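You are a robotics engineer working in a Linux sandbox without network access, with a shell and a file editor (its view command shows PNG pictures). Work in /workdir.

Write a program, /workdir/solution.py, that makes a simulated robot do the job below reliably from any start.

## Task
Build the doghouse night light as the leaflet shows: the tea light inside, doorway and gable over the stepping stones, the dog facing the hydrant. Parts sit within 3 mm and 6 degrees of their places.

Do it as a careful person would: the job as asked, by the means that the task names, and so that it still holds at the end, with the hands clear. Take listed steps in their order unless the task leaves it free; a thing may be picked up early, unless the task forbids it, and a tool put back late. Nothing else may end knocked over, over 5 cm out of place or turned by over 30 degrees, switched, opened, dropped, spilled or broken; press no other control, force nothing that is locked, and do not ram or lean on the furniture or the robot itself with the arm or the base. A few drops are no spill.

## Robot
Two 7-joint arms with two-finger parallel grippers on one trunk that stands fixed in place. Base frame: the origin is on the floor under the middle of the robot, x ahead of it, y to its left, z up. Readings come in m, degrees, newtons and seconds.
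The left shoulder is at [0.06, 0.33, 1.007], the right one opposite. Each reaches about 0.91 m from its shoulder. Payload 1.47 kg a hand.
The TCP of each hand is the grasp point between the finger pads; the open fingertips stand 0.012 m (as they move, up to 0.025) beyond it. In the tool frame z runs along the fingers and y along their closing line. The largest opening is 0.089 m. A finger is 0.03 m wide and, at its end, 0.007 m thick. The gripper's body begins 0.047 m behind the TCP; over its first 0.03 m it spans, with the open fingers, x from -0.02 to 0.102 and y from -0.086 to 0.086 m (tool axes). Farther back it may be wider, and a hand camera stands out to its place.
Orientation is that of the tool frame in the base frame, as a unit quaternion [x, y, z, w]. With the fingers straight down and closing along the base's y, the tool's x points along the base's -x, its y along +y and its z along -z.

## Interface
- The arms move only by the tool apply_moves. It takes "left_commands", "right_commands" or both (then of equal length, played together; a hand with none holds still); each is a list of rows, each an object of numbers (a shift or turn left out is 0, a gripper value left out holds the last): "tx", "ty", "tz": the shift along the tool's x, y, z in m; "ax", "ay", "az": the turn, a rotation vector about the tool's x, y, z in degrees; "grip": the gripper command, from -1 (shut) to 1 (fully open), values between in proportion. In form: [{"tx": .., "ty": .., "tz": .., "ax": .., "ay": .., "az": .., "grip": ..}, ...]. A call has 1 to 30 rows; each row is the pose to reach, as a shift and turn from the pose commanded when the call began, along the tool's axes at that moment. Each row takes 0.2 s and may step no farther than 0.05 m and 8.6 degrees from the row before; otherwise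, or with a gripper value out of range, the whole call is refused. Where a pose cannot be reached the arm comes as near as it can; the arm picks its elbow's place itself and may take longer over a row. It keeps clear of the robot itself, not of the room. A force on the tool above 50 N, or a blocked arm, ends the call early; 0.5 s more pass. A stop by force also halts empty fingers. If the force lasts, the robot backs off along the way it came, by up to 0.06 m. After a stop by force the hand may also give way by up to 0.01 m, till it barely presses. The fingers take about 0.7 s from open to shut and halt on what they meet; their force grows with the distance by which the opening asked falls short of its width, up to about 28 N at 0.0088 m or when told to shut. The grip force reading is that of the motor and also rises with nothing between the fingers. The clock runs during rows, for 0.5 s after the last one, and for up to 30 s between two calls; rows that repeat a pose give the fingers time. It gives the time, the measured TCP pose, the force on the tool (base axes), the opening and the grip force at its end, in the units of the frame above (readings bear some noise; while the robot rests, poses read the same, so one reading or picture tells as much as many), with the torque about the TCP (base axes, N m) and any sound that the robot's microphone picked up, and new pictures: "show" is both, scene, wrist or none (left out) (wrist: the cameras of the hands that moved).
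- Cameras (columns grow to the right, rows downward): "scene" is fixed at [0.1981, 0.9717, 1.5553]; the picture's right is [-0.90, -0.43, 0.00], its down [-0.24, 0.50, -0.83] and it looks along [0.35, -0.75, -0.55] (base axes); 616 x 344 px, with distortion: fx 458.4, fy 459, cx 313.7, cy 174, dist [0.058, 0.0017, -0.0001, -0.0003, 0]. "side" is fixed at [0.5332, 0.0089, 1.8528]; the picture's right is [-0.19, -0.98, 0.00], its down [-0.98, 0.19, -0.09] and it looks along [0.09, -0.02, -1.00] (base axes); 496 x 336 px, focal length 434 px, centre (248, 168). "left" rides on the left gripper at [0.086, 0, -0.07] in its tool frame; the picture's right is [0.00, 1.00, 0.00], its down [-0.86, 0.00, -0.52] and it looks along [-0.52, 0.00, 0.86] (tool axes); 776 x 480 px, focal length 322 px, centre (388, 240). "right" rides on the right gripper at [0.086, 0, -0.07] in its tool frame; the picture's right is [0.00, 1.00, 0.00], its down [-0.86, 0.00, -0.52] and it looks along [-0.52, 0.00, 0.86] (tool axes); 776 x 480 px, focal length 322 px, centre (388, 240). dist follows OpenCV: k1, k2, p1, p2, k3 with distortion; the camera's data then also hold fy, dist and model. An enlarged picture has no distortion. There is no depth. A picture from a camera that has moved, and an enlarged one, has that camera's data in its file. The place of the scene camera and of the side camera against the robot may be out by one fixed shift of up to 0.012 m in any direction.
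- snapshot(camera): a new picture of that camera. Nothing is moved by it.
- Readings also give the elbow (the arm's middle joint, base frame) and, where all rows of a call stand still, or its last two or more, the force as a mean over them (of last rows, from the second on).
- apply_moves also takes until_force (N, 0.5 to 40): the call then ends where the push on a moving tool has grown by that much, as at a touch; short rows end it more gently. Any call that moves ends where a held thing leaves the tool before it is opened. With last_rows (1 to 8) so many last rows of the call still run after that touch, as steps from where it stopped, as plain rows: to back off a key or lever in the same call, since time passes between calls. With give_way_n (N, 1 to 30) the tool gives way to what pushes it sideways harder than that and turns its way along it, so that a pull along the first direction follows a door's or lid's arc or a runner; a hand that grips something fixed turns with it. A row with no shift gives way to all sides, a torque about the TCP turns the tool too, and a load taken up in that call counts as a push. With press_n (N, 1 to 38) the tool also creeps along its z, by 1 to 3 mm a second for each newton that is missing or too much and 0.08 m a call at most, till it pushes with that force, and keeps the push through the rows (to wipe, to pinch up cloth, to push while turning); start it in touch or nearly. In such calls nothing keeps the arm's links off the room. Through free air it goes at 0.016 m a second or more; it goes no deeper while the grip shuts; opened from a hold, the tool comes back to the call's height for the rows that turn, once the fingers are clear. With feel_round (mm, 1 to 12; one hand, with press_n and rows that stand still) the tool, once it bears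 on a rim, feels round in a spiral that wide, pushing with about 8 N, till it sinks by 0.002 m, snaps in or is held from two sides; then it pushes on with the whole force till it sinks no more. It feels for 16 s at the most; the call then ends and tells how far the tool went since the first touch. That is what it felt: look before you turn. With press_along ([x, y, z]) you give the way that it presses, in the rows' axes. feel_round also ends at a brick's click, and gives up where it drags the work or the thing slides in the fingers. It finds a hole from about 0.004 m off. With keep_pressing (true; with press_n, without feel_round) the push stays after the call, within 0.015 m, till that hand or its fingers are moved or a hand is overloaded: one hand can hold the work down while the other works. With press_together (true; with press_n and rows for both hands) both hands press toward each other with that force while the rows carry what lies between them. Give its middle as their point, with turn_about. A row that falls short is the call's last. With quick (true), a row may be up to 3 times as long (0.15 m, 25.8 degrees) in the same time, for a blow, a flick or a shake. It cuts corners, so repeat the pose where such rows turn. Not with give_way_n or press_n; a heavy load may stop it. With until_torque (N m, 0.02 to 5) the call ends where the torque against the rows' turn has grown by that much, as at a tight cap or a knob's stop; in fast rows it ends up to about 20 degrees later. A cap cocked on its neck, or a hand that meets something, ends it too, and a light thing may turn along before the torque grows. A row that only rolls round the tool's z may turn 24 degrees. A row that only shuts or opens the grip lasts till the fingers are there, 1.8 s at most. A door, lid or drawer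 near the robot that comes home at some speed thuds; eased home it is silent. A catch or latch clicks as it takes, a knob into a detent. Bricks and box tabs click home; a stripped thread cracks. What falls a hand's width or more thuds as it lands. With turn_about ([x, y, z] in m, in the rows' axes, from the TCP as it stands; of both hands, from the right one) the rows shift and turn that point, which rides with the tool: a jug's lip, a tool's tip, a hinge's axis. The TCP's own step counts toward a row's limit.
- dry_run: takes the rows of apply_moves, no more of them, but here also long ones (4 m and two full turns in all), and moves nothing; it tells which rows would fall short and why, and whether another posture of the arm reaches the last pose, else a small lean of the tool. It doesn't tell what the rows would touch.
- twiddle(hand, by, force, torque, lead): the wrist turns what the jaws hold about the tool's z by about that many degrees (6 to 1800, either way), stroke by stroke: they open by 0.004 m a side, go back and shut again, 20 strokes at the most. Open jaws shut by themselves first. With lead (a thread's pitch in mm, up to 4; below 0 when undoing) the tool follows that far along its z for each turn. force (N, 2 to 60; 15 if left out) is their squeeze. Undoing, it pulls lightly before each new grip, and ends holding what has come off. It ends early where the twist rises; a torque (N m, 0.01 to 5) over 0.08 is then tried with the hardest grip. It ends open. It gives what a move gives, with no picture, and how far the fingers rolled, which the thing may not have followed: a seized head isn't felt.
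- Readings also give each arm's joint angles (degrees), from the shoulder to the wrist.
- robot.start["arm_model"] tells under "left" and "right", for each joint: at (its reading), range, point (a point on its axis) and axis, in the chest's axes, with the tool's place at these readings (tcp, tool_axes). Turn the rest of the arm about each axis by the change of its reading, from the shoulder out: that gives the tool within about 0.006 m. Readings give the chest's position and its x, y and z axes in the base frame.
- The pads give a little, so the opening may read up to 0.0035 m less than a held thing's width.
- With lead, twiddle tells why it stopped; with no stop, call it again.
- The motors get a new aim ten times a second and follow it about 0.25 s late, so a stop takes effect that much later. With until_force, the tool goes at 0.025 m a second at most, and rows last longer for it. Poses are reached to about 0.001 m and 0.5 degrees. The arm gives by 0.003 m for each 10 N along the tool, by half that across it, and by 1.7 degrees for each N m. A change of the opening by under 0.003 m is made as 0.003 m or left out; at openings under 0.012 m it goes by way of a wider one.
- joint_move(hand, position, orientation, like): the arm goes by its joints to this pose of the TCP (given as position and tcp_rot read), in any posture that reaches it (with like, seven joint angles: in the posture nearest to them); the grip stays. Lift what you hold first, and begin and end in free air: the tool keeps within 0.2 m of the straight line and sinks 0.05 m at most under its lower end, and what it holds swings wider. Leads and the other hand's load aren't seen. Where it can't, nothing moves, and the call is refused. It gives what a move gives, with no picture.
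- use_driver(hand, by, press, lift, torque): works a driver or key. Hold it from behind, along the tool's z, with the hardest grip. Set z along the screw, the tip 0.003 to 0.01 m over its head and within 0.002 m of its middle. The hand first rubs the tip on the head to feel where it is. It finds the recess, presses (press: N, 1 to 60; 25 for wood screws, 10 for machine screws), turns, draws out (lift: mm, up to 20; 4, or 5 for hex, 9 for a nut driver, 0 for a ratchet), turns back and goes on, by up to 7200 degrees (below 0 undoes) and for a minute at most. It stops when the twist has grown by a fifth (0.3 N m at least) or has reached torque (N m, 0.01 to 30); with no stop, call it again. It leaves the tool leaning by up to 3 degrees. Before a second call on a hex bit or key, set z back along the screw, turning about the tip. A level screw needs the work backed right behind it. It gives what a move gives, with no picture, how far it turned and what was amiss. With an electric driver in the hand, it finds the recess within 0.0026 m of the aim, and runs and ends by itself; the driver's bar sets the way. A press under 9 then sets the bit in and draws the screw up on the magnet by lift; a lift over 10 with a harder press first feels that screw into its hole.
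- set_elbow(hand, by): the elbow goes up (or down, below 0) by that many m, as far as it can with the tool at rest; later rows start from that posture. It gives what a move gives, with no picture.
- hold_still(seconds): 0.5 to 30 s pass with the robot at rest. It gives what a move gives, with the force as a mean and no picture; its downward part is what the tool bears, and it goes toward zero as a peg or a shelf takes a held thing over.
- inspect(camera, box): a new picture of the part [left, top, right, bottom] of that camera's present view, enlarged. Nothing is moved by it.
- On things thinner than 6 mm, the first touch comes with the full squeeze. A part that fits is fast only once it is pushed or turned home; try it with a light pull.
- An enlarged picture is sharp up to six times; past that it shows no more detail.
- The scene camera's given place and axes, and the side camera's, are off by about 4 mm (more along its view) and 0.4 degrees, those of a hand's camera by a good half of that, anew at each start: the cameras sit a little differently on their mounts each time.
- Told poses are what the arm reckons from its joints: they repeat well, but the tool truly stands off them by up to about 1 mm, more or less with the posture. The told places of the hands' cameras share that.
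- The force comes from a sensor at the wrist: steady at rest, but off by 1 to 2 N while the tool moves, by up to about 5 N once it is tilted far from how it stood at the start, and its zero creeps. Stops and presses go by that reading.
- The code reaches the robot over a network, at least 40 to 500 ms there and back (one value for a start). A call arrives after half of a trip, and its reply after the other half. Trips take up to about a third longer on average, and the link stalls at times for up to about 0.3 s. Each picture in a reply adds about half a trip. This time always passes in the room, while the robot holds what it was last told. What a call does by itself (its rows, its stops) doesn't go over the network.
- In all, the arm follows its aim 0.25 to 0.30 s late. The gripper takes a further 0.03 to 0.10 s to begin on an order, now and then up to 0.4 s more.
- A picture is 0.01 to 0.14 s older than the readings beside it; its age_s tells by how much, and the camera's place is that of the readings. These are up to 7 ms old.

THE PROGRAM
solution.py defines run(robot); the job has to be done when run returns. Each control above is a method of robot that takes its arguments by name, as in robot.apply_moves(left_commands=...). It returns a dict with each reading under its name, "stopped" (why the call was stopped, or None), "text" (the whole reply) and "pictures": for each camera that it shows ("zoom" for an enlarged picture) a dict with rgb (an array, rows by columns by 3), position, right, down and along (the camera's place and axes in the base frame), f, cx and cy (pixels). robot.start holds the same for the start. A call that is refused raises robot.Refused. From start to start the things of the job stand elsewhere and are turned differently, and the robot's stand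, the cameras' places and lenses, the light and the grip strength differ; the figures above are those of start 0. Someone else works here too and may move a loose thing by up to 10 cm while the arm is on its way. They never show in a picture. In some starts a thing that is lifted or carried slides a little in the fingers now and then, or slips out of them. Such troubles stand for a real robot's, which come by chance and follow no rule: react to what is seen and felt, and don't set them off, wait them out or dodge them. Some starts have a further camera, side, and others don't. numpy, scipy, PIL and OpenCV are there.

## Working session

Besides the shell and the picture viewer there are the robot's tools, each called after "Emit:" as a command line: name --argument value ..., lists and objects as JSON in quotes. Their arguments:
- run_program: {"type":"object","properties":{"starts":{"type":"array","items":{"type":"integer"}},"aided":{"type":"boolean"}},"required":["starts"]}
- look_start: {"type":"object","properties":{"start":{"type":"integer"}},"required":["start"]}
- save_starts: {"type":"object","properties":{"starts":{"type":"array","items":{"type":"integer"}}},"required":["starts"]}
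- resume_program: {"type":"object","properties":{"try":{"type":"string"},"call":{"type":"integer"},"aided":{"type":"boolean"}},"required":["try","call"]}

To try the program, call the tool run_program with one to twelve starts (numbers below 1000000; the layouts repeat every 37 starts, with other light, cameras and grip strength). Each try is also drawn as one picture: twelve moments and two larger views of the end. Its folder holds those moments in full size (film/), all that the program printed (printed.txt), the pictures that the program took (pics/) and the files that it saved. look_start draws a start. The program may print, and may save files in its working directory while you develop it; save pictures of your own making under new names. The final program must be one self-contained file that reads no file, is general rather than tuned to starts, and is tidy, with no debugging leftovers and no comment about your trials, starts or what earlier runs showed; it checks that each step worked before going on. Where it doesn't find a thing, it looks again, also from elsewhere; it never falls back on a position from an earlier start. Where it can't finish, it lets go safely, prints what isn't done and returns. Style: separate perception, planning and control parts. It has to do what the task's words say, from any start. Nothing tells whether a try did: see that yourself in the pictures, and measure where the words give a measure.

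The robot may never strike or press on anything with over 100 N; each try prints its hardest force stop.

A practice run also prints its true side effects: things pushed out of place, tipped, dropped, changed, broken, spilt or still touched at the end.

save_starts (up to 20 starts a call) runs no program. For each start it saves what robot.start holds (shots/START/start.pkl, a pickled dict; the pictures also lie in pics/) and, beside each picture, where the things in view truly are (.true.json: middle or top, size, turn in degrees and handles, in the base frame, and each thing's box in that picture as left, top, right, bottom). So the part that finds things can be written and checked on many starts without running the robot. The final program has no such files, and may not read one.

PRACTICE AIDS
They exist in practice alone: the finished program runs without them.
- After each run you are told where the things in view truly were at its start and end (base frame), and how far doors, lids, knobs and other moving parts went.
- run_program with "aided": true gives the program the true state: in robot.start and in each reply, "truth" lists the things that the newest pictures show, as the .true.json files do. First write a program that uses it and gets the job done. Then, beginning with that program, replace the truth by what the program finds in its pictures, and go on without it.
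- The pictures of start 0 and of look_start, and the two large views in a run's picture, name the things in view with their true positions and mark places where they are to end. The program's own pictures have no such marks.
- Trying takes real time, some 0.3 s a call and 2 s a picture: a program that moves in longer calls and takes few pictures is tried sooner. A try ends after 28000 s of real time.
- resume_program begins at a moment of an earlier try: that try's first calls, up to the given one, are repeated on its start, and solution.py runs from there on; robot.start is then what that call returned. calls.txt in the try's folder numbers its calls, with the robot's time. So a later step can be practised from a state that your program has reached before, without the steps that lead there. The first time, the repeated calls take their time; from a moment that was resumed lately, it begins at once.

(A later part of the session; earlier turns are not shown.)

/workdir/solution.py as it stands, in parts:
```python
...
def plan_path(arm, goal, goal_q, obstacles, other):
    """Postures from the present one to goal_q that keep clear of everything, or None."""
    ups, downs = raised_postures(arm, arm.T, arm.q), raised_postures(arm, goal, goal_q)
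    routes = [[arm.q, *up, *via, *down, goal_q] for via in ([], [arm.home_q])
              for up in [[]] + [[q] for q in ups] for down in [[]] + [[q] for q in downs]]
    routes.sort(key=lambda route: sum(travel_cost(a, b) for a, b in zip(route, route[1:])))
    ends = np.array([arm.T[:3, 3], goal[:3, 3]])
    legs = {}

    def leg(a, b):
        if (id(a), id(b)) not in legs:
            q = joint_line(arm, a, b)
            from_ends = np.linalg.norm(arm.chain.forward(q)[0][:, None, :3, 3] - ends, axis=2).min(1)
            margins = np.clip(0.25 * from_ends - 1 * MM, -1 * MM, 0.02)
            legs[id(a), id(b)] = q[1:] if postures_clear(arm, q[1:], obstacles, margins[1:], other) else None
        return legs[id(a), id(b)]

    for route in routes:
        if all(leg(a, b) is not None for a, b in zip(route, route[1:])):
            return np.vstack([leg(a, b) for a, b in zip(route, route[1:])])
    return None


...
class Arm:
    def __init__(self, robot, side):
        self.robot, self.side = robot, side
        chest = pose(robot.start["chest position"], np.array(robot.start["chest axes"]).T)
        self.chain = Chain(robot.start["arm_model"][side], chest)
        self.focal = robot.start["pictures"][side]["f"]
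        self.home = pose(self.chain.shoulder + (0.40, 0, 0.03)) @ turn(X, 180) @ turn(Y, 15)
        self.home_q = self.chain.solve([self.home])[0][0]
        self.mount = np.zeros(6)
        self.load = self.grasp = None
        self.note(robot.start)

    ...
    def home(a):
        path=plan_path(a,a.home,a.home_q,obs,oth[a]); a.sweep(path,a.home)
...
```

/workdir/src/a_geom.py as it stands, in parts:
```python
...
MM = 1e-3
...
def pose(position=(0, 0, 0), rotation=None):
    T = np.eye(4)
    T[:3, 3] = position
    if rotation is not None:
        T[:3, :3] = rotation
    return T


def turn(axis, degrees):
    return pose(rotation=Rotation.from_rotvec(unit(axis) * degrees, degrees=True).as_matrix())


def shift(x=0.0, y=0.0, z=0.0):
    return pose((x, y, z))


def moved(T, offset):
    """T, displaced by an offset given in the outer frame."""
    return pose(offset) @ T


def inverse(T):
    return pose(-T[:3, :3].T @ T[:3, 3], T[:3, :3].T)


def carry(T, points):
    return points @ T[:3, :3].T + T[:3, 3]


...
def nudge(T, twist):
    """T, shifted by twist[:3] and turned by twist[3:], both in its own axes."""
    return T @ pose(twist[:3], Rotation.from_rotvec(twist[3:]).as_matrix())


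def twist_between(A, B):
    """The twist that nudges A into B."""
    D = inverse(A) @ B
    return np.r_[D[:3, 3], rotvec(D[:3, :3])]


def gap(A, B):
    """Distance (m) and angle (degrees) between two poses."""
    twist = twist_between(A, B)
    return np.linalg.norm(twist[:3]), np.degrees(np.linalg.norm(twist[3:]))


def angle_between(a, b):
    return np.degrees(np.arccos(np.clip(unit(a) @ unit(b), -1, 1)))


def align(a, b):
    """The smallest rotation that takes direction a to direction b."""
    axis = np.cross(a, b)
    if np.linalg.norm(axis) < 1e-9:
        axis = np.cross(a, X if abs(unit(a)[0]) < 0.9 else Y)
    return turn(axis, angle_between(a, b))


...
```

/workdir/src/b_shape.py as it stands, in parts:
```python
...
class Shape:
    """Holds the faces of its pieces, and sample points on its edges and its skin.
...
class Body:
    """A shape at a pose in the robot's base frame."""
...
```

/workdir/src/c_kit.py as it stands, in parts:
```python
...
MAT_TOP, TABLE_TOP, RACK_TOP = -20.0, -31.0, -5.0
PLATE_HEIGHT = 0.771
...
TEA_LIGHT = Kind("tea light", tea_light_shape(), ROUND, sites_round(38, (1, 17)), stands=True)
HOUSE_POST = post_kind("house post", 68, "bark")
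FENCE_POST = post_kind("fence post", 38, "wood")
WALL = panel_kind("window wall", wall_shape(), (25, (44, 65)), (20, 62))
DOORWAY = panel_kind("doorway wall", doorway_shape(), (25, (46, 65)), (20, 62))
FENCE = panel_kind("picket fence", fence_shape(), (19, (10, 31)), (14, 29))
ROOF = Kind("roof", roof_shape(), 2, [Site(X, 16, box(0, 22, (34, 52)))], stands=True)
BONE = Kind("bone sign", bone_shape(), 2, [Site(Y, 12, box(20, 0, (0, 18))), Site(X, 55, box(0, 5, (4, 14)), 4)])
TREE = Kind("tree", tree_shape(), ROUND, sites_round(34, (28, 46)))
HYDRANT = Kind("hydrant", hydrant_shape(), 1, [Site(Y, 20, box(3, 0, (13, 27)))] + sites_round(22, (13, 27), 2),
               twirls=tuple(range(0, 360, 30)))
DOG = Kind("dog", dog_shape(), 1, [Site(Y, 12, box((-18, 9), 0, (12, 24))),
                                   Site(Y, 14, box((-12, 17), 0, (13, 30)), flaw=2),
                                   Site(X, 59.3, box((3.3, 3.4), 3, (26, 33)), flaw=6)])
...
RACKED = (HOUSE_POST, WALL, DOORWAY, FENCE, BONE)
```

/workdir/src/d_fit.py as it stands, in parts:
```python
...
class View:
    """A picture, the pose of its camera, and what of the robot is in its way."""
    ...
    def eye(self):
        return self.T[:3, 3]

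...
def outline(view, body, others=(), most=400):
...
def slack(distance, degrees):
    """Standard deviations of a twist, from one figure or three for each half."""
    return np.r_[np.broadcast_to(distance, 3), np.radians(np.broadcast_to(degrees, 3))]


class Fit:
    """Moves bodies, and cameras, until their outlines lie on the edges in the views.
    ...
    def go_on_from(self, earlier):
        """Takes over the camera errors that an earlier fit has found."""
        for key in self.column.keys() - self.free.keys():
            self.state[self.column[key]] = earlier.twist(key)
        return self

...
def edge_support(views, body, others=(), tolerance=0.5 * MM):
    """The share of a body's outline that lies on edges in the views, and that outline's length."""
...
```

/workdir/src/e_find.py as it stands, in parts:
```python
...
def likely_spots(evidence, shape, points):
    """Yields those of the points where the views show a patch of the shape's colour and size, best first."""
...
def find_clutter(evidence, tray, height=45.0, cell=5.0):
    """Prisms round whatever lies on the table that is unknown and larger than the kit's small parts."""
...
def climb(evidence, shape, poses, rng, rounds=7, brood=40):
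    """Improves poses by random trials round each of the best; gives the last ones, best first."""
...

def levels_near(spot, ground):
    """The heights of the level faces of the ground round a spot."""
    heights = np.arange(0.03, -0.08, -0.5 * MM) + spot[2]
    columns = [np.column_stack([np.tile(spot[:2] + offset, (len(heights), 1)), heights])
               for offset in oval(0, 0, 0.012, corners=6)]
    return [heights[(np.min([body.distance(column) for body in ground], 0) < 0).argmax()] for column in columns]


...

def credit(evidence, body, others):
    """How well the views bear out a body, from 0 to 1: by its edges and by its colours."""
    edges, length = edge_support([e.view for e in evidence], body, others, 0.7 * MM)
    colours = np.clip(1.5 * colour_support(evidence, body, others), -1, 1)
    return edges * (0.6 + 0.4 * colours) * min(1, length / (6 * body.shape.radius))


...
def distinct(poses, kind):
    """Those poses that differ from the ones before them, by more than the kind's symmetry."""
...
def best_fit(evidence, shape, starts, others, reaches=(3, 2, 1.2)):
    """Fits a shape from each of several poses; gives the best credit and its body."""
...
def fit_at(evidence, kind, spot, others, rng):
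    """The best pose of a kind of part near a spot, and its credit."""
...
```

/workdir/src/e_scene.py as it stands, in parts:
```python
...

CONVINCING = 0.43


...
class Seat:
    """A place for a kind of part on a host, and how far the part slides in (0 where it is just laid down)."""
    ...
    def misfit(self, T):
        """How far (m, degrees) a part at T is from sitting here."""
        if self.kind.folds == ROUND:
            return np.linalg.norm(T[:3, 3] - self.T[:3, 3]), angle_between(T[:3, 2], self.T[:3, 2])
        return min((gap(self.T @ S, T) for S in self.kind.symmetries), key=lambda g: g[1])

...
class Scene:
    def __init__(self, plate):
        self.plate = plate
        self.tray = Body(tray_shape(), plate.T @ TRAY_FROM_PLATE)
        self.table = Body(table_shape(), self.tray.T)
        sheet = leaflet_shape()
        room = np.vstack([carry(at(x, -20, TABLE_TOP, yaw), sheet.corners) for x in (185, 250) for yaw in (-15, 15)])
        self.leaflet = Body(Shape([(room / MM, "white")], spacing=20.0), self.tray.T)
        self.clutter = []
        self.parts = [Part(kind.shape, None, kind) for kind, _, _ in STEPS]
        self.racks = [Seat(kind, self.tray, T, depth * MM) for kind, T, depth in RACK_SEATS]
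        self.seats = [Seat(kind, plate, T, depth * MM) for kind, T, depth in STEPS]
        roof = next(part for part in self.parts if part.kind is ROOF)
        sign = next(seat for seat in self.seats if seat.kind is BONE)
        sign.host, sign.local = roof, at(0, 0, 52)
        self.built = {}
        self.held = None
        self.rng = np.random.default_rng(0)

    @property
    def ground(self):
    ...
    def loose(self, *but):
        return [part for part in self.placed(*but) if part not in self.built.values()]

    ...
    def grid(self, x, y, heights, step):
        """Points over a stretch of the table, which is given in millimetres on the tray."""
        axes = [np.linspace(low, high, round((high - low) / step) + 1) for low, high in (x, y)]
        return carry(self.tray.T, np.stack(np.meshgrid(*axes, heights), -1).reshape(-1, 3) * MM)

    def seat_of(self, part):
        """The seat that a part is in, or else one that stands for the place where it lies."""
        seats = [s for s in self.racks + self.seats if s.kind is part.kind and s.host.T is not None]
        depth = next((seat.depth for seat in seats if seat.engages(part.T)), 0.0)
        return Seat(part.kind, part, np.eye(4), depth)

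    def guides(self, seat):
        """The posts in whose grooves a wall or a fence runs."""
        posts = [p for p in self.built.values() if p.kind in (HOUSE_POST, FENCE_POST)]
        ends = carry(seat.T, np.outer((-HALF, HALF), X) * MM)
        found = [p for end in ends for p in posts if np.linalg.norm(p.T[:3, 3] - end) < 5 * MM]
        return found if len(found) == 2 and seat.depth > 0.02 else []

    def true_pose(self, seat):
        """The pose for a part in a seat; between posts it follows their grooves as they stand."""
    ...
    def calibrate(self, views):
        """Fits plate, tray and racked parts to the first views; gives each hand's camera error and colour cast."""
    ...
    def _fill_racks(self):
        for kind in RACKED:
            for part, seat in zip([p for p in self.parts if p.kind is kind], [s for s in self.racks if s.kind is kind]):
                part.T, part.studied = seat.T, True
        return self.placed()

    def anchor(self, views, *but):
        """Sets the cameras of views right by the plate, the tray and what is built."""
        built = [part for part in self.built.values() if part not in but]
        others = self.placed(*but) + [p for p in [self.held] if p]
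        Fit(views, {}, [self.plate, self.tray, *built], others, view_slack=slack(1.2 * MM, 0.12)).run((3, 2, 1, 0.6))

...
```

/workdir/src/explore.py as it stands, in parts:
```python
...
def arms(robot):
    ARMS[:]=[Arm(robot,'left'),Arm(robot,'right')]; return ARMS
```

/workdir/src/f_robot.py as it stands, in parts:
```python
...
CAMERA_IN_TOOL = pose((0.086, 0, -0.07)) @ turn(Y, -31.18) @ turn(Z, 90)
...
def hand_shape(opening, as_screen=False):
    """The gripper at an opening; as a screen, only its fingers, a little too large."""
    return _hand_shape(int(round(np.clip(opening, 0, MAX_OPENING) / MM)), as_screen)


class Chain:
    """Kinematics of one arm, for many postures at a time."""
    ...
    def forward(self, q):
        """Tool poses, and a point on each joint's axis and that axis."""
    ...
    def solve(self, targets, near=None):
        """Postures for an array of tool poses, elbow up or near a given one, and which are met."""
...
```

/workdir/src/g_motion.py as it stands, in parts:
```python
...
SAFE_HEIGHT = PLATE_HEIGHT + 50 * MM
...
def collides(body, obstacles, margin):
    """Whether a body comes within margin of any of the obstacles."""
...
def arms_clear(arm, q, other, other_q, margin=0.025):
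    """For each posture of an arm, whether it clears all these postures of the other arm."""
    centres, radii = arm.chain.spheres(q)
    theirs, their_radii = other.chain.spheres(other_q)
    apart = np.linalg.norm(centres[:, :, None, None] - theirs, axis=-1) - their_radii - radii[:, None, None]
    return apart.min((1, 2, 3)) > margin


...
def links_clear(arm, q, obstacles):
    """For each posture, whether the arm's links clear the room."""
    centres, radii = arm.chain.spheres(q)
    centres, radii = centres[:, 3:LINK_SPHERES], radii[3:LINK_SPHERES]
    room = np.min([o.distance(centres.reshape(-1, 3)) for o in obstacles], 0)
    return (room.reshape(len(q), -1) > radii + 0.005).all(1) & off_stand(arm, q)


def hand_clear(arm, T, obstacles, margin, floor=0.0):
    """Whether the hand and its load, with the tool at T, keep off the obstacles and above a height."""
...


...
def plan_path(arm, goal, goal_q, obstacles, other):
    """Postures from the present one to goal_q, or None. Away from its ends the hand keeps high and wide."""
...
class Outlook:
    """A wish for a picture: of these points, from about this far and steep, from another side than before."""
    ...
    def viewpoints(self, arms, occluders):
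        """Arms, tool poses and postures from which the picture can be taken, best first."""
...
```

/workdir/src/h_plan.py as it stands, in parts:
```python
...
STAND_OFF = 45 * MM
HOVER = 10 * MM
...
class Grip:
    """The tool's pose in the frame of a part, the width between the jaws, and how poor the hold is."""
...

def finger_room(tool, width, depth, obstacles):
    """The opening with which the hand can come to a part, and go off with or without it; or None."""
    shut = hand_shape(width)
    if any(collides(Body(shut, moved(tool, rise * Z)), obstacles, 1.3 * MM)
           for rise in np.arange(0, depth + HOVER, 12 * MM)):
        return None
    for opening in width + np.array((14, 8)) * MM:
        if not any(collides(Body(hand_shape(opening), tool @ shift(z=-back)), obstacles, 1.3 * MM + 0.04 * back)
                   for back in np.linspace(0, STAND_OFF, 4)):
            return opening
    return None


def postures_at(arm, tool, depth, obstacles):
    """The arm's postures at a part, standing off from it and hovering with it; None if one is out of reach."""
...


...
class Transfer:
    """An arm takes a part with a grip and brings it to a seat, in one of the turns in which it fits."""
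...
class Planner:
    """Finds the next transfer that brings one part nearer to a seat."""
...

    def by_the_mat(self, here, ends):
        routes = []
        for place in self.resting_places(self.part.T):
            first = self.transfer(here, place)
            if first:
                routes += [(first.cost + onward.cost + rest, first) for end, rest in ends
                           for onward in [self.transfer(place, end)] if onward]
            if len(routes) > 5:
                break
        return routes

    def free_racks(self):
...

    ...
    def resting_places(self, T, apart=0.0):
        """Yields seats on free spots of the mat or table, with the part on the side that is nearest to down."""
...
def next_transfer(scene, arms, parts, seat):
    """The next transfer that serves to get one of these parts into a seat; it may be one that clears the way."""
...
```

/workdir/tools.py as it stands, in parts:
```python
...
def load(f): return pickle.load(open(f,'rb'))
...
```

```bash
cd /workdir; cat > src/i_arm.py <<'EOF'


# ======================================================================
# Control: one arm with its gripper and its camera
# ======================================================================

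PICTURE_SIZE = np.array([776, 480])
ROW_KEYS = ("tx", "ty", "tz", "ax", "ay", "az")


class Trouble(Exception):
    """A step did not work out; the job may still go on in another way."""


class Arm:
    """told is the tool's pose as the joints tell it; T is that pose set right by the last picture."""

    def __init__(self, robot, side):
        self.robot, self.side = robot, side
        chest = pose(robot.start["chest position"], np.array(robot.start["chest axes"]).T)
        self.chain = Chain(robot.start["arm_model"][side], chest)
        self.focal = robot.start["pictures"][side]["f"]
        outward = np.sign(self.chain.shoulder[1])
        self.home = moved(turn(Z, 20 * outward) @ shift(0.39, 0, 0.03), self.chain.shoulder) @ turn(X, 180) @ turn(Y, 15)
        self.home_q = self.chain.solve([self.home])[0][0]
        self.mount, self.cast, self.offset = np.zeros(6), 0.0, np.eye(4)
        self.load = self.grasp = None
        self.note(robot.start)

    @property
    def T(self):
        return self.offset @ self.told

    @property
    def camera(self):
        return nudge(self.T @ CAMERA_IN_TOOL, self.mount)

    def note(self, reply):
        if f"{self.side}_position" in reply:
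            self.told = pose(reply[f"{self.side}_position"],
                             Rotation.from_quat(reply[f"{self.side}_tcp_rot"]).as_matrix())
            self.q = np.radians(reply[f"{self.side}_joint angles"])
            self.opening = reply[f"{self.side}_grip_width"]
        if self.load:
            self.load.T = self.T @ self.grasp
        return reply

    def trust(self, view):
        """Takes over the error that a fit has found in the pose of this arm's camera."""
        self.offset = view.T @ inverse(view.told)

    def command(self, rows, **options):
        """Plays rows; tells why they were stopped, if they were."""
        return self.note(self.robot.apply_moves(**{f"{self.side}_commands": rows}, **options))["stopped"]

    def follow(self, poses, **options):
        """Moves the tool through poses, one to a row, in as few calls as the limits allow."""
        poses, reached = list(poses), self.T
        while poses:
            rows, last, start = [], np.zeros(6), reached
            while poses and len(rows) < 30:
                twist = twist_between(start, poses[0])
                if rows and np.linalg.norm(twist[3:] - last[3:]) > np.radians(8.5):
                    break
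                rows.append(dict(zip(ROW_KEYS, map(float, np.r_[twist[:3], np.degrees(twist[3:])]))))
                last, reached = twist, poses.pop(0)
            stopped = self.command(rows, **options)
            if stopped:
                return stopped
            if gap(self.T, reached)[0] > 0.015:
                return "the arm fell short"
        return None

    def line(self, goal, step=4 * MM, **options):
        """Moves the tool straight to a pose, at most `step` metres a row, and lets it come to rest."""
        twist = twist_between(self.T, goal)
        distance, angle = gap(self.T, goal)
        n = int(max(distance / step, angle / 2)) + 1
        return self.follow([nudge(self.T, twist * (k + 1) / n) for k in range(n)] + [goal], **options)

    def sweep(self, postures, goal):
        """Moves the tool along a planned path, starting and ending gently."""
        self.offset = np.eye(4)
        tools = np.concatenate([[self.T], self.chain.forward(postures[:-1])[0], [goal]])
        steps = np.array([twist_between(a, b) for a, b in zip(tools, tools[1:])])
        rows = np.maximum(np.linalg.norm(steps[:, :3], axis=1) / 0.04,
                          np.linalg.norm(steps[:, 3:], axis=1) / np.radians(7.5)) + 1e-6
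        passed = np.r_[0, np.cumsum(rows)]
        count = np.arange(int(passed[-1]) + 6)
        speeds = np.minimum(1, 0.15 * np.minimum(count + 1, count[::-1] + 0.7) ** 1.2)
        poses = []
        for progress in np.cumsum(speeds) / speeds.sum() * passed[-1]:
            i = min(np.searchsorted(passed, progress, "right") - 1, len(steps) - 1)
            poses.append(nudge(tools[i], steps[i] * (progress - passed[i]) / rows[i]))
        return self.follow(poses + [goal, goal])

    def unfold(self):
        """Goes home by its joints, which puts the elbow up; tells whether it could."""
        self.offset = np.eye(4)
        try:
            self.note(self.robot.joint_move(
                hand=self.side, position=self.home[:3, 3].tolist(), like=np.degrees(self.home_q).tolist(),
                orientation=Rotation.from_matrix(self.home[:3, :3]).as_quat().tolist()))
        except self.robot.Refused:
            return False
        return True

    def open_to(self, opening):
        self.command([{"grip": float(np.clip(2 * opening / 0.0888 - 1, -1, 1))}])

    def holds(self, width):
        """Whether the shut jaws stand as they do on a thing of this width."""
        return max(width - 4.5 * MM, 0.5 * width) < self.opening < width + 3 * MM

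    def close_up(self, points, screens=()):
        """An enlarged view that holds these points."""
        local = carry(inverse(self.camera), np.asarray(points))
        pixels = PICTURE_SIZE / 2 + self.focal * local[:, :2] / np.maximum(local[:, 2:], 0.02)
        pixels = np.clip(pixels, 0, PICTURE_SIZE)
        half = PICTURE_SIZE / 2 * np.clip(np.max((np.ptp(pixels, axis=0) + 8) / PICTURE_SIZE), 1 / 6, 1)
        middle = np.clip((pixels.min(0) + pixels.max(0)) / 2, half, PICTURE_SIZE - half)
        box = [int(v) for v in np.r_[middle - half, middle + half]]
        picture = self.note(self.robot.inspect(camera=self.side, box=box))["pictures"]["zoom"]
        axes = np.column_stack([picture[key] for key in ("right", "down", "along")])
        told = pose(picture["position"], Rotation.from_matrix(axes).as_matrix())
        fingers = Body(hand_shape(self.opening, as_screen=True), self.told)
        return View(picture, nudge(told, self.mount), self.side, [fingers, *screens], self.cast)


# ======================================================================
# Control: the two arms in the room
# ======================================================================

class Crew:
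    """Moves the arms through free air, clear of the things on the table and of each other."""

    def __init__(self, robot):
        self.arms = [Arm(robot, "left"), Arm(robot, "right")]
        self.scene = None
        table = Shape([(box((330, 1300), 900, (700, 850)), "table"), (box((780, 1300), 500, (700, 1020)), "white")],
                      spacing=50.0)
        self.unseen = [Body(table, np.eye(4))]

    @property
    def obstacles(self):
        return self.scene.obstacles() if self.scene else self.unseen

    def other(self, arm):
        return self.arms[arm is self.arms[0]]

    def unfold(self):
        for arm in sorted(self.arms, key=lambda arm: abs(arm.T[1, 3])):
            if not arm.unfold():
                self.park(arm)

    def travel(self, arm, goal, q, may_ask=True):
        """Brings a tool to a pose; the other arm is asked to go home if it is in the way. Tells whether a way was found."""
        other = self.other(arm)
        path = plan_path(arm, goal, q, self.obstacles, other)
        if path is None and may_ask and not other.load and self.park(other):
            path = plan_path(arm, goal, q, self.obstacles, other)
        stopped = path is not None and arm.sweep(path, goal)
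        if stopped:
            raise Trouble(f"the {arm.side} arm was stopped on its way: {stopped}")
        return path is not None

    def park(self, arm):
        return gap(arm.T, arm.home)[0] > 0.02 and self.travel(arm, arm.home, arm.home_q, may_ask=False)

    def bring(self, arm, goal, q, postures):
        """Brings a tool to a pose, with room made for the postures that follow."""
        other = self.other(arm)
        if not arms_clear(arm, postures, other, other.q[None], 0.035).all():
            self.park(other)
        if not (arms_clear(arm, postures, other, other.q[None], 0.01).all() and self.travel(arm, goal, q)):
            raise Trouble(f"the {arm.side} arm finds no way")

    def spread(self, arm, opening):
        """Sets the opening of an empty hand, after backing off till there is room for that."""
        if abs(arm.opening - opening) > 2 * MM:
            for back in (0.0, 0.02, 0.04, 0.06):
                if not collides(Body(hand_shape(opening), arm.T @ shift(z=-back)), self.obstacles, 3 * MM):
                    break
            if back:
                arm.line(arm.T @ shift(z=-back), step=0.01)
            arm.open_to(opening)

    def aim(self, outlook, arms, busy=None):
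        """Brings the camera of one of the arms to a good place and gives that arm, or None.

        busy: postures that the other arm is about to take; it then stays where it is.
        """
        occluders = [*self.obstacles]
        if busy is not None:
            worker = self.other(arms[0])
            occluders.append(Body(hand_shape(worker.opening), worker.T))
        options, tries = outlook.viewpoints(arms, occluders), 0
        for arm, tool, q in options[:600]:
            if busy is not None and not arms_clear(arm, q[None], worker, np.vstack([busy, worker.q]), 0.035)[0]:
                continue
            if q is arm.q:
                return arm
            if links_clear(arm, q[None], self.obstacles)[0] and hand_clear(arm, tool, self.obstacles, 0.02, SAFE_HEIGHT):
                if self.travel(arm, tool, q, may_ask=busy is None):
                    return arm
                tries += 1
                if tries > 8:
                    break
        return None

    def pictures(self, points, distance, elevations, arms=None, window=None):
        """Views of points, one from each of several sets of elevations, each from a new side."""
        views = []
        for steepness in elevations:
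            arm = self.aim(Outlook(points, distance, steepness, [view.eye for view in views]), arms or self.arms)
            if arm:
                views.append(arm.close_up(points if window is None else window))
        return views
EOF
cat > src/j_build.py <<'EOF'


# ======================================================================
# Control: looking for the parts
# ======================================================================

STEEP, ANY, OBLIQUE = (74, 86), (50, 62, 74, 86), (30, 42, 54)

# Stretches of the table (mm on the tray), the arm that looks at each, and from how many sides.
SURVEY = [(((-200, 220), (100, 490)), 0, 3), (((-200, 160), (-160, 140)), 0, 2),
          (((-200, 220), (-380, -40)), 1, 4), (((-200, 220), (-560, -260)), 1, 3)]
TABLE = (-205, 265), (-580, 520)
SEARCH_HEIGHTS = (-20, -5, 12)
SEARCH_ORDER = [ROOF, TEA_LIGHT, TREE, HYDRANT, DOG, BONE, DOORWAY, WALL, FENCE, HOUSE_POST, FENCE_POST]


def around(centre, across, up=0.0):
    """The corners of a box round a point."""
    return centre + box(across, across, up)


class Scout:
    """Moves the cameras about until the places of all parts are known."""

    def __init__(self, crew):
        self.crew = crew

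    @property
    def scene(self):
        return self.crew.scene

    def begin(self):
        self.crew.scene = Scene(self.find_plate())
        views = self.survey()
        for arm, (twist, cast) in zip(self.crew.arms, map(self.scene.calibrate(views).get, ("left", "right"))):
            arm.mount, arm.cast = twist, cast
        self.scene.search_all(views, self.scene.grid(*TABLE, SEARCH_HEIGHTS, 5), self.missing())
        self.scene.clutter = find_clutter(self.scene.evidence(views), self.scene.tray)

    def find_plate(self):
        for y in (0.0, 0.15, -0.15):
            points = np.array([(x, y + dy, PLATE_HEIGHT) for x in np.linspace(0.46, 0.74, 5)
                               for dy in np.linspace(-0.23, 0.25, 5)])
            for arm in self.crew.arms:
                plates = map(fit_plate, self.crew.pictures(points, 0.45, [(60, 75)], [arm]))
                plate = next(filter(None, plates), None)
                if plate:
                    return plate
        raise Trouble("the base plate is not in sight")

    def survey(self):
        views = []
        for stretch, index, count in SURVEY:
            points = self.scene.grid(*stretch, [RACK_TOP], 60)
            views += self.crew.pictures(points, 0.4, [STEEP] + [ANY] * (count - 1), [self.crew.arms[index]])
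        return views

    def missing(self):
        return sorted((p for p in self.scene.parts if p.T is None), key=lambda p: SEARCH_ORDER.index(p.kind))

    def update(self):
        """Looks for the parts that are missing, and takes a close look at those that were only glimpsed."""
        for _ in range(3):
            for part in self.missing():
                if part.last_seen is not None:
                    self.search_near(part)
            if self.missing():
                self.search_table()
            for part in self.scene.loose():
                if not part.studied:
                    self.study(part)
            if not self.missing():
                return

    def search_near(self, part):
        x, y, _ = carry(inverse(self.scene.tray.T), carry(part.last_seen, part.shape.middle)) / MM
        stretch = [np.clip((c - 135, c + 135), *limits) for c, limits in zip((x, y), TABLE)]
        views = self.crew.pictures(self.scene.grid(*stretch, [RACK_TOP], 45), 0.3, [STEEP, ANY, ANY])
        self.scene.anchor(views)
        self.scene.search_all(views, self.scene.grid(*stretch, SEARCH_HEIGHTS, 4), self.missing())

    def search_table(self):
        views = self.survey()
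        self.scene.anchor(views)
        self.scene.review(views, self.scene.loose())
        self.scene.search_all(views, self.scene.grid(*TABLE, (*SEARCH_HEIGHTS, 40, 80), 5), self.missing())

    def study(self, part):
        points = carry(part.T, part.shape.skin_point[::1 + len(part.shape.skin_point) // 40])
        points = np.vstack([points, part.middle + 0.03 * Z])
        window = around(part.middle, part.shape.radius + 0.025, part.shape.radius)
        views = self.crew.pictures(points, 0.22, [(62, 74, 86), OBLIQUE], window=window, through=[part])
        self.scene.study(views, part)


# ======================================================================
# Control: building
# ======================================================================

TOUCH = 4.0
SIDESTEPS = np.array([(0, 0), (0, 0), (0.3, 0.6), (-0.3, -0.6), (-1, 1), (1, -1)]) * MM


class Builder:
    def __init__(self, robot):
        self.crew = Crew(robot)
        self.scout = Scout(self.crew)

    @property
    def scene(self):
        return self.crew.scene

    def open_seats(self):
        return [seat for seat in self.scene.seats if seat not in self.scene.built]

    def build(self):
        self.crew.unfold()
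        self.scout.begin()
        setbacks = 0
        while self.open_seats() and setbacks < 10:
            seat = self.open_seats()[0]
            try:
                self.work_on(seat)
            except Trouble as trouble:
                print(f"{seat.kind.name}: {trouble}")
                self.recover()
            setbacks = 0 if seat in self.scene.built else setbacks + 1

    def work_on(self, seat):
        """Makes one transfer toward filling a seat."""
        self.scout.update()
        parts = [part for part in self.scene.loose() if part.kind is seat.kind]
        transfer = next_transfer(self.scene, self.crew.arms, parts, seat)
        if transfer is None:
            for part in self.scene.loose():
                part.studied &= part not in parts
            raise Trouble("no way to get one to its place")
        self.take(transfer)
        self.put(transfer)

    def take(self, transfer):
        arm, part, grip, scene = transfer.arm, transfer.part, transfer.grip, self.scene
        depth, obstacles = scene.seat_of(part).depth, scene.obstacles(part)
        opening = finger_room(part.T @ grip.tool, grip.width, depth, obstacles)
        postures = postures_at(arm, part.T @ grip.tool, depth, obstacles)
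        self.crew.spread(arm, opening)
        self.crew.bring(arm, part.T @ grip.tool @ shift(z=-STAND_OFF), postures[1], postures)

        view = arm.close_up(around(part.middle, part.shape.radius + 0.03, 0.02))
        scene.anchor([view])
        arm.trust(view)
        if scene.review([view], [p for p in scene.loose() if p.distance(part.middle[None])[0] < 0.06]):
            raise Trouble("something is not where it was")

        tool = part.T @ grip.tool
        stopped = arm.line(tool @ shift(z=-0.8 * STAND_OFF), until_force=6) or arm.line(tool, until_force=6)
        if not stopped:
            arm.open_to(0.0)
        if stopped or not arm.holds(grip.width):
            arm.open_to(opening)
            arm.line(arm.T @ shift(z=-STAND_OFF), step=0.01)
            part.studied = False
            raise Trouble(stopped or "the jaws did not close on it")
        scene.held, arm.load, arm.grasp, arm.width = part, part, inverse(grip.tool), grip.width
        stopped = arm.line(moved(arm.T, (depth + 2 * HOVER) * Z), until_force=15)
        if stopped or not arm.holds(grip.width):
            raise Trouble(stopped or "it slipped out of the jaws")

    def put(self, transfer):
        arm, seat, scene = transfer.arm, transfer.seat, self.scene

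        def tool(height, sidestep=(0, 0)):
            target = scene.true_pose(seat) @ shift(*sidestep)
            return moved(target, height * Z) @ transfer.symmetry @ inverse(arm.grasp)

        postures = postures_at(arm, tool(0), seat.depth, scene.obstacles())
        if postures is None:
            raise Trouble("the place is out of reach with this hold")
        self.crew.bring(arm, tool(seat.depth + 2 * HOVER), postures[2], postures)
        eyes = []
        for attempt, sidestep in enumerate(SIDESTEPS):
            observer = self.post_observer(arm, seat, postures, eyes)
            for _ in range(3):
                self.sight(arm, observer, seat)
                opening = finger_room(tool(0), arm.width, seat.depth, scene.obstacles(), tight=True)
                if opening is None:
                    raise Trouble("no room for the fingers with this hold")
                level = moved(tool(0), (arm.T[2, 3] - tool(0)[2, 3]) * Z)
                distance, angle = gap(arm.T, level)
                if distance < 2.5 * MM and angle < 2.5:
                    break
                self.guarded(arm, tool(seat.depth + 1.5 * HOVER))
            self.guarded(arm, tool(seat.depth + 4 * MM, sidestep))
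            heights = np.r_[np.arange(3, -4, -1) + seat.depth / MM, np.arange(seat.depth / MM - 5, -3.5, -2)] * MM
            arm.follow([tool(height, sidestep) for height in heights], until_force=TOUCH + 2 * attempt)
            if not arm.holds(arm.width):
                raise Trouble("it slipped out of the jaws")
            if arm.T[2, 3] - tool(0)[2, 3] < (1.2 if seat.depth else 4) * MM:
                return self.release(arm, observer, seat, opening)
            self.guarded(arm, moved(arm.T, (tool(seat.depth + 1.5 * HOVER)[2, 3] - arm.T[2, 3]) * Z), 20)
        raise Trouble("it does not go in")

    def guarded(self, arm, goal, force=8):
        stopped = arm.line(goal, until_force=force)
        if stopped:
            raise Trouble(stopped)

    def post_observer(self, arm, seat, postures, eyes):
        """Has the other arm watch the held part and its seat, if it can."""
        part, mouth = arm.load, seat.T[:3, 3] + seat.depth * Z
        low = part.shape.skin_point[np.argsort(part.shape.skin_point @ part.T[2, :3])]
        low = carry(part.T, low[:int(0.6 * len(low)):1 + len(low) // 40])
        points = np.vstack([low, around(mouth + 2 * MM * Z, 0.4 * part.shape.radius)[::2]])
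        observer = self.crew.aim(Outlook(points, 0.24, (25, 35, 45, 55), [arm.camera[:3, 3], *eyes]),
                                 [self.crew.other(arm)], postures)
        if observer:
            eyes.append(observer.camera[:3, 3])
        return observer

    def watch(self, arm, observer, part, seat):
        """Views of a part at a seat by the arm's own camera and by the observer's."""
        window = np.vstack([carry(part.T, part.shape.corners), around(seat.T[:3, 3], 0.05)])
        views = [arm.close_up(window)]
        if observer:
            hand = [Body(hand_shape(arm.opening, as_screen), arm.T) for as_screen in (True, False)]
            views.append(observer.close_up(window, hand))
        return views

    def sight(self, arm, observer, seat):
        """Measures how the part sits in the hand, and how the hand stands to the seat."""
        if not arm.holds(arm.width):
            raise Trouble("it slipped out of the jaws")
        views = self.watch(arm, observer, arm.load, seat)
        cameras = self.scene.anchor(views)
        arm.trust(views[0])
        arm.load.T = arm.T @ arm.grasp
        if not self.scene.locate_held(views, cameras, arm.T, seat):
            raise Trouble("it does not show in the hand")
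        arm.trust(views[0])
        arm.grasp = inverse(arm.T) @ arm.load.T

    def release(self, arm, observer, seat, opening):
        part = self.let_go(arm, opening)
        if seat.depth:
            if self.scene.check_seated(self.watch(arm, observer, part, seat), part, seat):
                if seat in self.scene.seats:
                    self.scene.built[seat] = part
            else:
                raise Trouble("it does not sit right")

    def let_go(self, arm, opening):
        part = arm.load
        self.scene.held = arm.load = None
        part.studied = False
        arm.open_to(max(opening, 13 * MM))
        arm.line(arm.T @ shift(z=-STAND_OFF), step=5 * MM, until_force=10)
        return part

    def recover(self):
        """Gets the hands empty and off whatever they have met."""
        for arm in self.crew.arms:
            if arm.load and not arm.holds(arm.width):
                self.scene.forget(arm.load)
                self.scene.held = arm.load = None
            if arm.load:
                self.set_down(arm)

    def set_down(self, arm):
        """Puts what an arm holds into a rack or on the mat."""
        grip = Grip(inverse(arm.grasp), arm.width, 0.0)
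        for transfer in itertools.islice(Planner(self.scene, [arm], arm.load).refuges(grip), 3):
            try:
                return self.put(transfer)
            except Trouble:
                if not arm.load or not arm.holds(arm.width):
                    return self.recover()
        arm.line(moved(arm.T, (PLATE_HEIGHT - 0.035 - arm.load.bottom) * Z), step=3 * MM, until_force=3)
        self.let_go(arm, arm.width + 10 * MM)

    def finish(self):
        for arm in self.crew.arms * 2:
            self.crew.park(arm)


def run(robot):
    builder = Builder(robot)
    try:
        builder.build()
        builder.finish()
    except Trouble as trouble:
        print(f"Stopped: {trouble}")
    undone = [seat.kind.name for seat in builder.open_seats()] if builder.scene else ["everything"]
    print("Not in place: " + ", ".join(undone) if undone else "The doghouse is built.")
EOF
python3 - <<'EOF'
p='/workdir/src/i_arm.py'; s=open(p).read()
s=s.replace("def aim(self, outlook, arms, busy=None):","def aim(self, outlook, arms, busy=None, through=()):")
s=s.replace("occluders = [*self.obstacles]","occluders = [body for body in self.obstacles if body not in through]")
s=s.replace("def pictures(self, points, distance, elevations, arms=None, window=None):","def pictures(self, points, distance, elevations, arms=None, window=None, through=()):")
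s=s.replace("arm = self.aim(Outlook(points, distance, steepness, [view.eye for view in views]), arms or self.arms)","outlook = Outlook(points, distance, steepness, [view.eye for view in views])\n            arm = self.aim(outlook, arms or self.arms, through=through)")
s=s.replace("self.load = self.grasp = None","self.load = self.grasp = self.width = None")
open(p,'w').write(s)

p='/workdir/src/h_plan.py'; s=open(p).read()
s=s.replace('''def finger_room(tool, width, depth, obstacles):
    """The opening with which the hand can come to a part, and go off with or without it; or None."""
    shut = hand_shape(width)
    if any(collides(Body(shut, moved(tool, rise * Z)), obstacles, 1.3 * MM)''','''def finger_room(tool, width, depth, obstacles, tight=False):
    """The opening with which the hand can come to a part, and go off with or without it; or None."""
    shut, margin = hand_shape(width), 0.0 if tight else 1.3 * MM
    if any(collides(Body(shut, moved(tool, rise * Z)), obstacles, margin)''')
s=s.replace("obstacles, 1.3 * MM + 0.04 * back)","obstacles, margin + 0.04 * back)")
s=s.replace('''    def by_the_mat(self''','''    def refuges(self, grip):
        """Yields transfers that put down a part that is already held with this grip."""
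        for place in itertools.chain(self.free_racks(), self.resting_places(self.part.T)):
            for symmetry in self.part.kind.symmetries if place.depth else [np.eye(4)]:
                tool = place.T @ symmetry @ grip.tool
                if (postures_at(self.arms[0], tool, place.depth, self.obstacles) is not None
                        and finger_room(tool, grip.width, place.depth, self.obstacles)):
                    yield Transfer(self.arms[0], self.part, grip, place, symmetry, 0.0)
                    break

    def by_the_mat(self''')
open(p,'w').write(s)

p='/workdir/src/e_scene.py'; s=open(p).read()
i=s.index('    def anchor(self')
s=s[:i]+'''    def anchors(self, *but):
        return [self.plate, self.tray, *(part for part in self.built.values() if part not in but)]

    def anchor(self, views):
        """Sets the cameras of views right by the plate, the tray and what is built; gives that fit."""
        others = [part for part in self.parts if part.T is not None]
        return Fit(views, {}, self.anchors(), others, view_slack=CAMERA_SLACK).run((3, 2, 1, 0.6))

    def refit(self, views, cameras, free, reaches=(2, 1.2, 0.8, 0.5)):
        """Fits parts together with the cameras, going on from an anchoring fit."""
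        others = [part for part in self.parts if part.T is not None]
        Fit(views, free, self.anchors(*free), others, view_slack=CAMERA_SLACK).go_on_from(cameras).run(reaches)

    def credit(self, views, part):
        return credit(self.evidence(views, part), part, self.obstacles(part))

    def forget(self, part):
        part.last_seen, part.T, part.studied = part.T, None, False

    def review(self, views, parts, give=slack(MM, 2)):
        """Refits the parts that show in the views, and forgets those that are not where they were; gives these."""
        gone = []
        for part in parts:
            others = self.obstacles(part)
            if edge_support(views, part, others)[1] > 3 * part.shape.radius:
                trial = Body(part.shape, part.T)
                Fit(views, {trial: give}, others=others).run((2, 1.2, 0.8, 0.6))
                if credit(self.evidence(views, part), trial, others, enough=3) > DOUBTFUL:
                    part.T = trial.T
                else:
                    gone.append(part)
        for part in gone:
            self.forget(part)
        return gone

    def search_all(self, views, points, parts):
        """Looks in the views for parts, near some points."""
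        for part in parts:
            evidence, others = self.evidence(views, part), self.obstacles(part)
            best, body = 0.0, None
            if part.last_seen is not None:
                best, body = best_fit(evidence, part.shape, [part.last_seen], others)
            free = points[np.min([o.distance(points) for o in others], 0) > MM]
            for spot in itertools.islice(likely_spots(evidence, part.shape, free), 8):
                if best > 1.25 * CONVINCING:
                    break
                best, body = max((best, body), fit_at(evidence, part.kind, spot, others, self.rng), key=lambda f: f[0])
            if best > CONVINCING:
                part.put(body.T)

    def study(self, views, part):
        """Settles the pose of a part from close views, or forgets the part if it is not there."""
        cameras = self.anchor(views)
        self.refit(views, cameras, {part: slack(3 * MM, 6)}, (3, 2, 1.2, 0.8))
        evidence, others = self.evidence(views, part), self.obstacles(part)
        starts = [part.T @ turn(Z, a) for a in part.kind.twirls or (0,)]
        best, body = max(best_fit(evidence, part.shape, starts, others, (2, 1.2, 0.8, 0.6)),
                         fit_at(evidence, part.kind, part.middle, others, self.rng), key=lambda fit: fit[0])
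        if best < CONVINCING:
            return self.forget(part)
        part.put(body.T)
        part.studied = True

    def locate_held(self, views, cameras, tool, seat):
        """Fits the held part, and the posts that are to guide it; tells whether it is found."""
        part, expected = self.held, self.held.T
        closing = np.abs(tool[:3, 1] @ part.T[:3, :3]) > 0.95
        flat = closing.any() and part.kind.folds in (2, 4)
        give = slack(np.where(closing, 0.6 * MM, 2 * MM), np.where(closing | (not flat), 3, 0.5))
        self.refit(views, cameras, {part: give, **{post: SEATED_SLACK for post in self.guides(seat)}})
        best = self.credit(views, part)
        if best < 1.4 * CONVINCING:
            evidence, fitted = self.evidence(views, part), part.T
            slid = climb(evidence, part.shape, poses_in_jaws(tool, expected, self.rng), self.rng)
            for T in distinct(slid, part.kind)[:3]:
                part.T = T
                self.refit(views, cameras, {part: slack(2 * MM, 4)})
                found = self.credit(views, part)
                if found > best + 0.03:
                    best, fitted = found, part.T
            part.T = fitted
            self.refit(views, cameras, {part: give}, (0.8, 0.5))
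        if best < DOUBTFUL:
            part.T = expected
        return best >= DOUBTFUL

    def check_seated(self, views, part, seat):
        """Fits a part that was just put into a seat, and tells whether it is home."""
        cameras = self.anchor(views)
        self.refit(views, cameras, {part: slack(1.5 * MM, 3)}, (3, 2, 1.2, 0.8, 0.5))
        distance, angle = seat.misfit(part.T)
        part.studied = self.credit(views, part) > DOUBTFUL and distance < 2.3 * MM and angle < 5.3
        if part.studied and part.kind in (HOUSE_POST, FENCE_POST):
            part.T = moved(align(part.T[:3, 2], Z) @ pose(rotation=part.T[:3, :3]), seat.T[:3, 3])
            self.refit(views, cameras, {part: SEATED_SLACK}, (1.0, 0.6, 0.5))
        return part.studied
'''
s=s.replace("CONVINCING = 0.43\n","CONVINCING, DOUBTFUL = 0.43, 0.27\nCAMERA_SLACK = slack(1.2 * MM, 0.12)\nSEATED_SLACK = slack((0.3 * MM, 0.3 * MM, 0.2 * MM), (0.12, 0.12, 1.5))\n")
s=s.replace("        self.rng = np.random.default_rng(0)\n","        self.rng = np.random.default_rng(0)\n        self._fill_racks()\n")
open(p,'w').write(s)

p='/workdir/src/e_find.py'; s=open(p).read()
s=s.replace('''def credit(evidence, body, others):
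    """How well the views bear out a body, from 0 to 1: by its edges and by its colours."""''','''def credit(evidence, body, others, enough=6):
    """How well the views bear out a body, from 0 to 1: by its colours, and by enough radii of its outline."""''')
s=s.replace("length / (6 * body.shape.radius)","length / (enough * body.shape.radius)")
s=s.replace('''def levels_near(''','''def poses_in_jaws(tool, T, rng, count=3000):
    """Poses that a part at T may have slid to between the jaws of a tool."""
    size = rng.uniform(0.1, 1, (count, 1))
    twists = rng.normal(size=(count, 6)) * size * slack((10 * MM, 0.3 * MM, 10 * MM), (2, 20, 2))
    pads = tool @ shift(z=0.012)
    return np.array([nudge(pads, twist) for twist in twists]) @ inverse(pads) @ T


def levels_near(''')
open(p,'w').write(s)
EOF
cat > src/z_dev.py <<'EOF'


# ---------------------------------------------------------------- dev hooks
import pickle, time, traceback
np.set_printoptions(precision=2, suppress=True, linewidth=200)
DEV = dict(calls=[], log=[], t=0.0, npic=0, out='', replay=False, drawn=0)
def log(*a):
    line = f"[{len(DEV['calls'])} {DEV['t']:.0f}s] " + ' '.join(str(x) for x in a); DEV['log'].append(line)
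    if DEV['replay']: print(line, flush=True)
class Recorder:
    def __init__(self, robot):
        self._r = robot; self.start = robot.start; self.Refused = robot.Refused
    def __getattr__(self, name):
        def call(**kw):
            try: r = getattr(self._r, name)(**kw)
            except self.Refused as e:
                DEV['calls'].append((name, kw, dict(refused=str(e)))); log('REFUSED', name, e); raise
            rec = {k: v for k, v in r.items() if k not in ('pictures', 'text', 'truth')}
            rec['pictures'] = {k: dict(p, rgb=cv2.imencode('.png', p['rgb'])[1]) for k, p in (r.get('pictures') or {}).items()}
            if r.get('truth'): DEV.setdefault('truth', []).append((len(DEV['calls']), r['truth']))
            DEV['calls'].append((name, kw, rec)); DEV['t'] = r.get('time_s', DEV['t']); DEV['last'] = r
            return r
        return call
def wrap(cls, name, after=None, before=None):
    f = getattr(cls, name)
    def g(self, *a, **k):
        pre = before(self, *a, **k) if before else None
        t = time.process_time(); r = f(self, *a, **k)
        if after: after(self, r, pre, time.process_time() - t, *a, **k)
        return r
    setattr(cls, name, g)
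def tw(v): return f"({' '.join(f'{x*1e3:.2f}' for x in v[:3])} | {' '.join(f'{x:.2f}' for x in np.degrees(v[3:]))})"
def kit(sc, p): return np.round(carry(inverse(sc.tray.T), p) * 1e3).astype(int).tolist()
def keep(tag, sc, views, bodies):
    if DEV.get('draw'): DEV['draw'](f"{len(DEV['calls']):03d}_{tag}", sc, views, bodies)
def _cmd(self, r, pre, dt, rows, **o):
    f = np.array(DEV['last'].get(self.side + '_ft_force', (0, 0, 0)))
    if r or np.linalg.norm(f) > 3 or 'grip' in rows[0]: log('   cmd', self.side, len(rows), o, 'grip' in rows[0] and f'open {self.opening*1e3:.1f} gf {DEV["last"].get(self.side+"_grip_force")}', 'F', f, r and r[:150])
wrap(Arm, 'command', _cmd)
def _sweep(self, r, pre, dt, postures, goal):
    d, a = gap(self.T, goal); dq = np.degrees(np.abs(self.q - postures[-1])).max()
    if d > 1.5 * MM or a > 0.7 or dq > 25: log(f'   sweep {self.side} off {d*1e3:.1f}mm {a:.1f}deg dq {dq:.0f}', np.degrees(self.q).round())
wrap(Arm, 'sweep', _sweep)
wrap(Crew, 'park', lambda self, r, pre, dt, arm: r and log('   park', arm.side))
wrap(Crew, 'aim', lambda self, r, pre, dt, o, *a, **k: (r is None or dt > 4) and log(f'   aim {r and r.side} {dt:.1f}s'))
wrap(Scene, 'calibrate', lambda self, r, pre, dt, views: log('calibrate', {h: (tw(v[0]), v[1]) for h, v in r.items()}, 'plate', self.plate.T[:3, 3] * 1e3, 'tray', tw(twist_between(self.plate.T, self.tray.T)), 'leaflet', self.leaflet.shape.radius.round(3), 'missing', [p.kind.name for p in self.parts if p.T is None and p.kind in RACKED]))
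def _search(self, r, pre, dt, views, points, parts):
    log(f'search {dt:.0f}s', [(p.kind.name, p.T is not None and (kit(self, p.middle), round(angle_between(p.T[:3, 2], Z)), round(self.credit(views, p), 2))) for p in parts]); keep('search', self, views, [p for p in parts if p.T is not None])
wrap(Scene, 'search_all', _search)
def _study(self, r, pre, dt, views, part):
    log('study', part.kind.name, len(views), 'LOST' if part.T is None else f'{kit(self, part.middle)} tilt {angle_between(part.T[:3,2],Z):.0f} moved {np.linalg.norm(part.middle-carry(pre,part.shape.middle))*1e3:.1f} {Seat(part.kind,Body(None,pre),np.eye(4),0).misfit(part.T)[1]:.0f}deg credit {self.credit(views, part):.2f}')
    keep('study', self, views, [Body(part.shape, pre if part.T is None else part.T)])
wrap(Scene, 'study', _study, lambda self, views, part: part.T)
def _review(self, r, pre, dt, views, parts, *a):
    if len(parts) < 6 or r: log('  review', [(p.kind.name, 'GONE' if p.T is None else tw(twist_between(T, p.T)) + f' {credit(self.evidence(views,p),p,self.obstacles(p),3):.2f}') for p, T in zip(parts, pre) if len(parts) < 6 or p.T is None], 'cam', tw(twist_between(views[0].told, views[0].T)))
    keep('review', self, views[:3], [Body(p.shape, T if p.T is None else p.T) for p, T in zip(parts, pre)])
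wrap(Scene, 'review', _review, lambda self, views, parts, *a: [p.T for p in parts])
def _held(self, r, pre, dt, views, cameras, tool, seat):
    log('  held', r, 'd', tw(twist_between(pre, self.held.T)), f'credit {self.credit(views, self.held):.2f}', 'cams', [tw(twist_between(v.told, v.T)) for v in views], f'{dt:.1f}s')
    keep('held', self, views, [self.held, *self.anchors()])
wrap(Scene, 'locate_held', _held, lambda self, *a: self.held.T)
def off_seat(seat, T): return min((twist_between(seat.T @ S, T) for S in seat.kind.symmetries), key=lambda t: np.linalg.norm(t[3:]))
def _seated(self, r, pre, dt, views, part, seat):
    log('  seated', r, 'arm said', tw(off_seat(seat, pre)), 'seen', tw(off_seat(seat, part.T)), f'credit {self.credit(views, part):.2f}'); keep('seated', self, views, [part, *self.anchors()])
wrap(Scene, 'check_seated', _seated, lambda self, views, part, seat: part.T)
def _take(self, t):
    log(f"TAKE {t.part.kind.name} {t.arm.side} at {kit(self.scene, t.part.middle)} w{t.grip.width*1e3:.0f} lean {angle_between((t.part.T@t.grip.tool)[:3,2],-Z):.0f}/{angle_between((t.seat.T@t.symmetry@t.grip.tool)[:3,2],-Z):.0f} cost {t.cost:.1f} ->", 'seat' if t.seat in self.scene.seats else 'rack' if t.seat.depth else 'mat', kit(self.scene, t.seat.T[:3, 3]))
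wrap(Builder, 'take', None, _take)
wrap(Builder, 'recover', None, lambda self: log('RECOVER'))
_init = Trouble.__init__
def _trouble(self, *a): _init(self, *a); log('TROUBLE', *a)
Trouble.__init__ = _trouble
_run = run
def run(robot):
    try: _run(Recorder(robot))
    except Exception: log(traceback.format_exc()); print(traceback.format_exc()[-600:])
    if not DEV['replay']:
        open('log.txt', 'w').write('\n'.join(DEV['log']) + '\n')
        start = dict(robot.start, pictures={k: dict(p, rgb=None) for k, p in robot.start['pictures'].items()})
        pickle.dump(dict(start=start, calls=DEV['calls'], truth=DEV.get('truth')), open('rec.pkl', 'wb'))
        print(f"robot time {DEV['t']:.0f}s, {len(DEV['calls'])} calls")
EOF
cat > mk.sh <<'EOF'
#!/bin/bash
cd /workdir/src; F="a_geom.py b_shape.py c_kit.py d_fit.py e_find.py e_scene.py f_robot.py g_motion.py h_plan.py i_arm.py j_build.py"
cat $F > ../final.py
if [ "$1" = final ]; then cp ../final.py ../solution.py; else cat ../final.py z_dev.py $2 > ../solution.py; fi
python3 -c "import ast;ast.parse(open('/workdir/solution.py').read())"; wc -l ../solution.py
EOF
chmod +x mk.sh; ./mk.sh
```

```text
2375 ../solution.py
```

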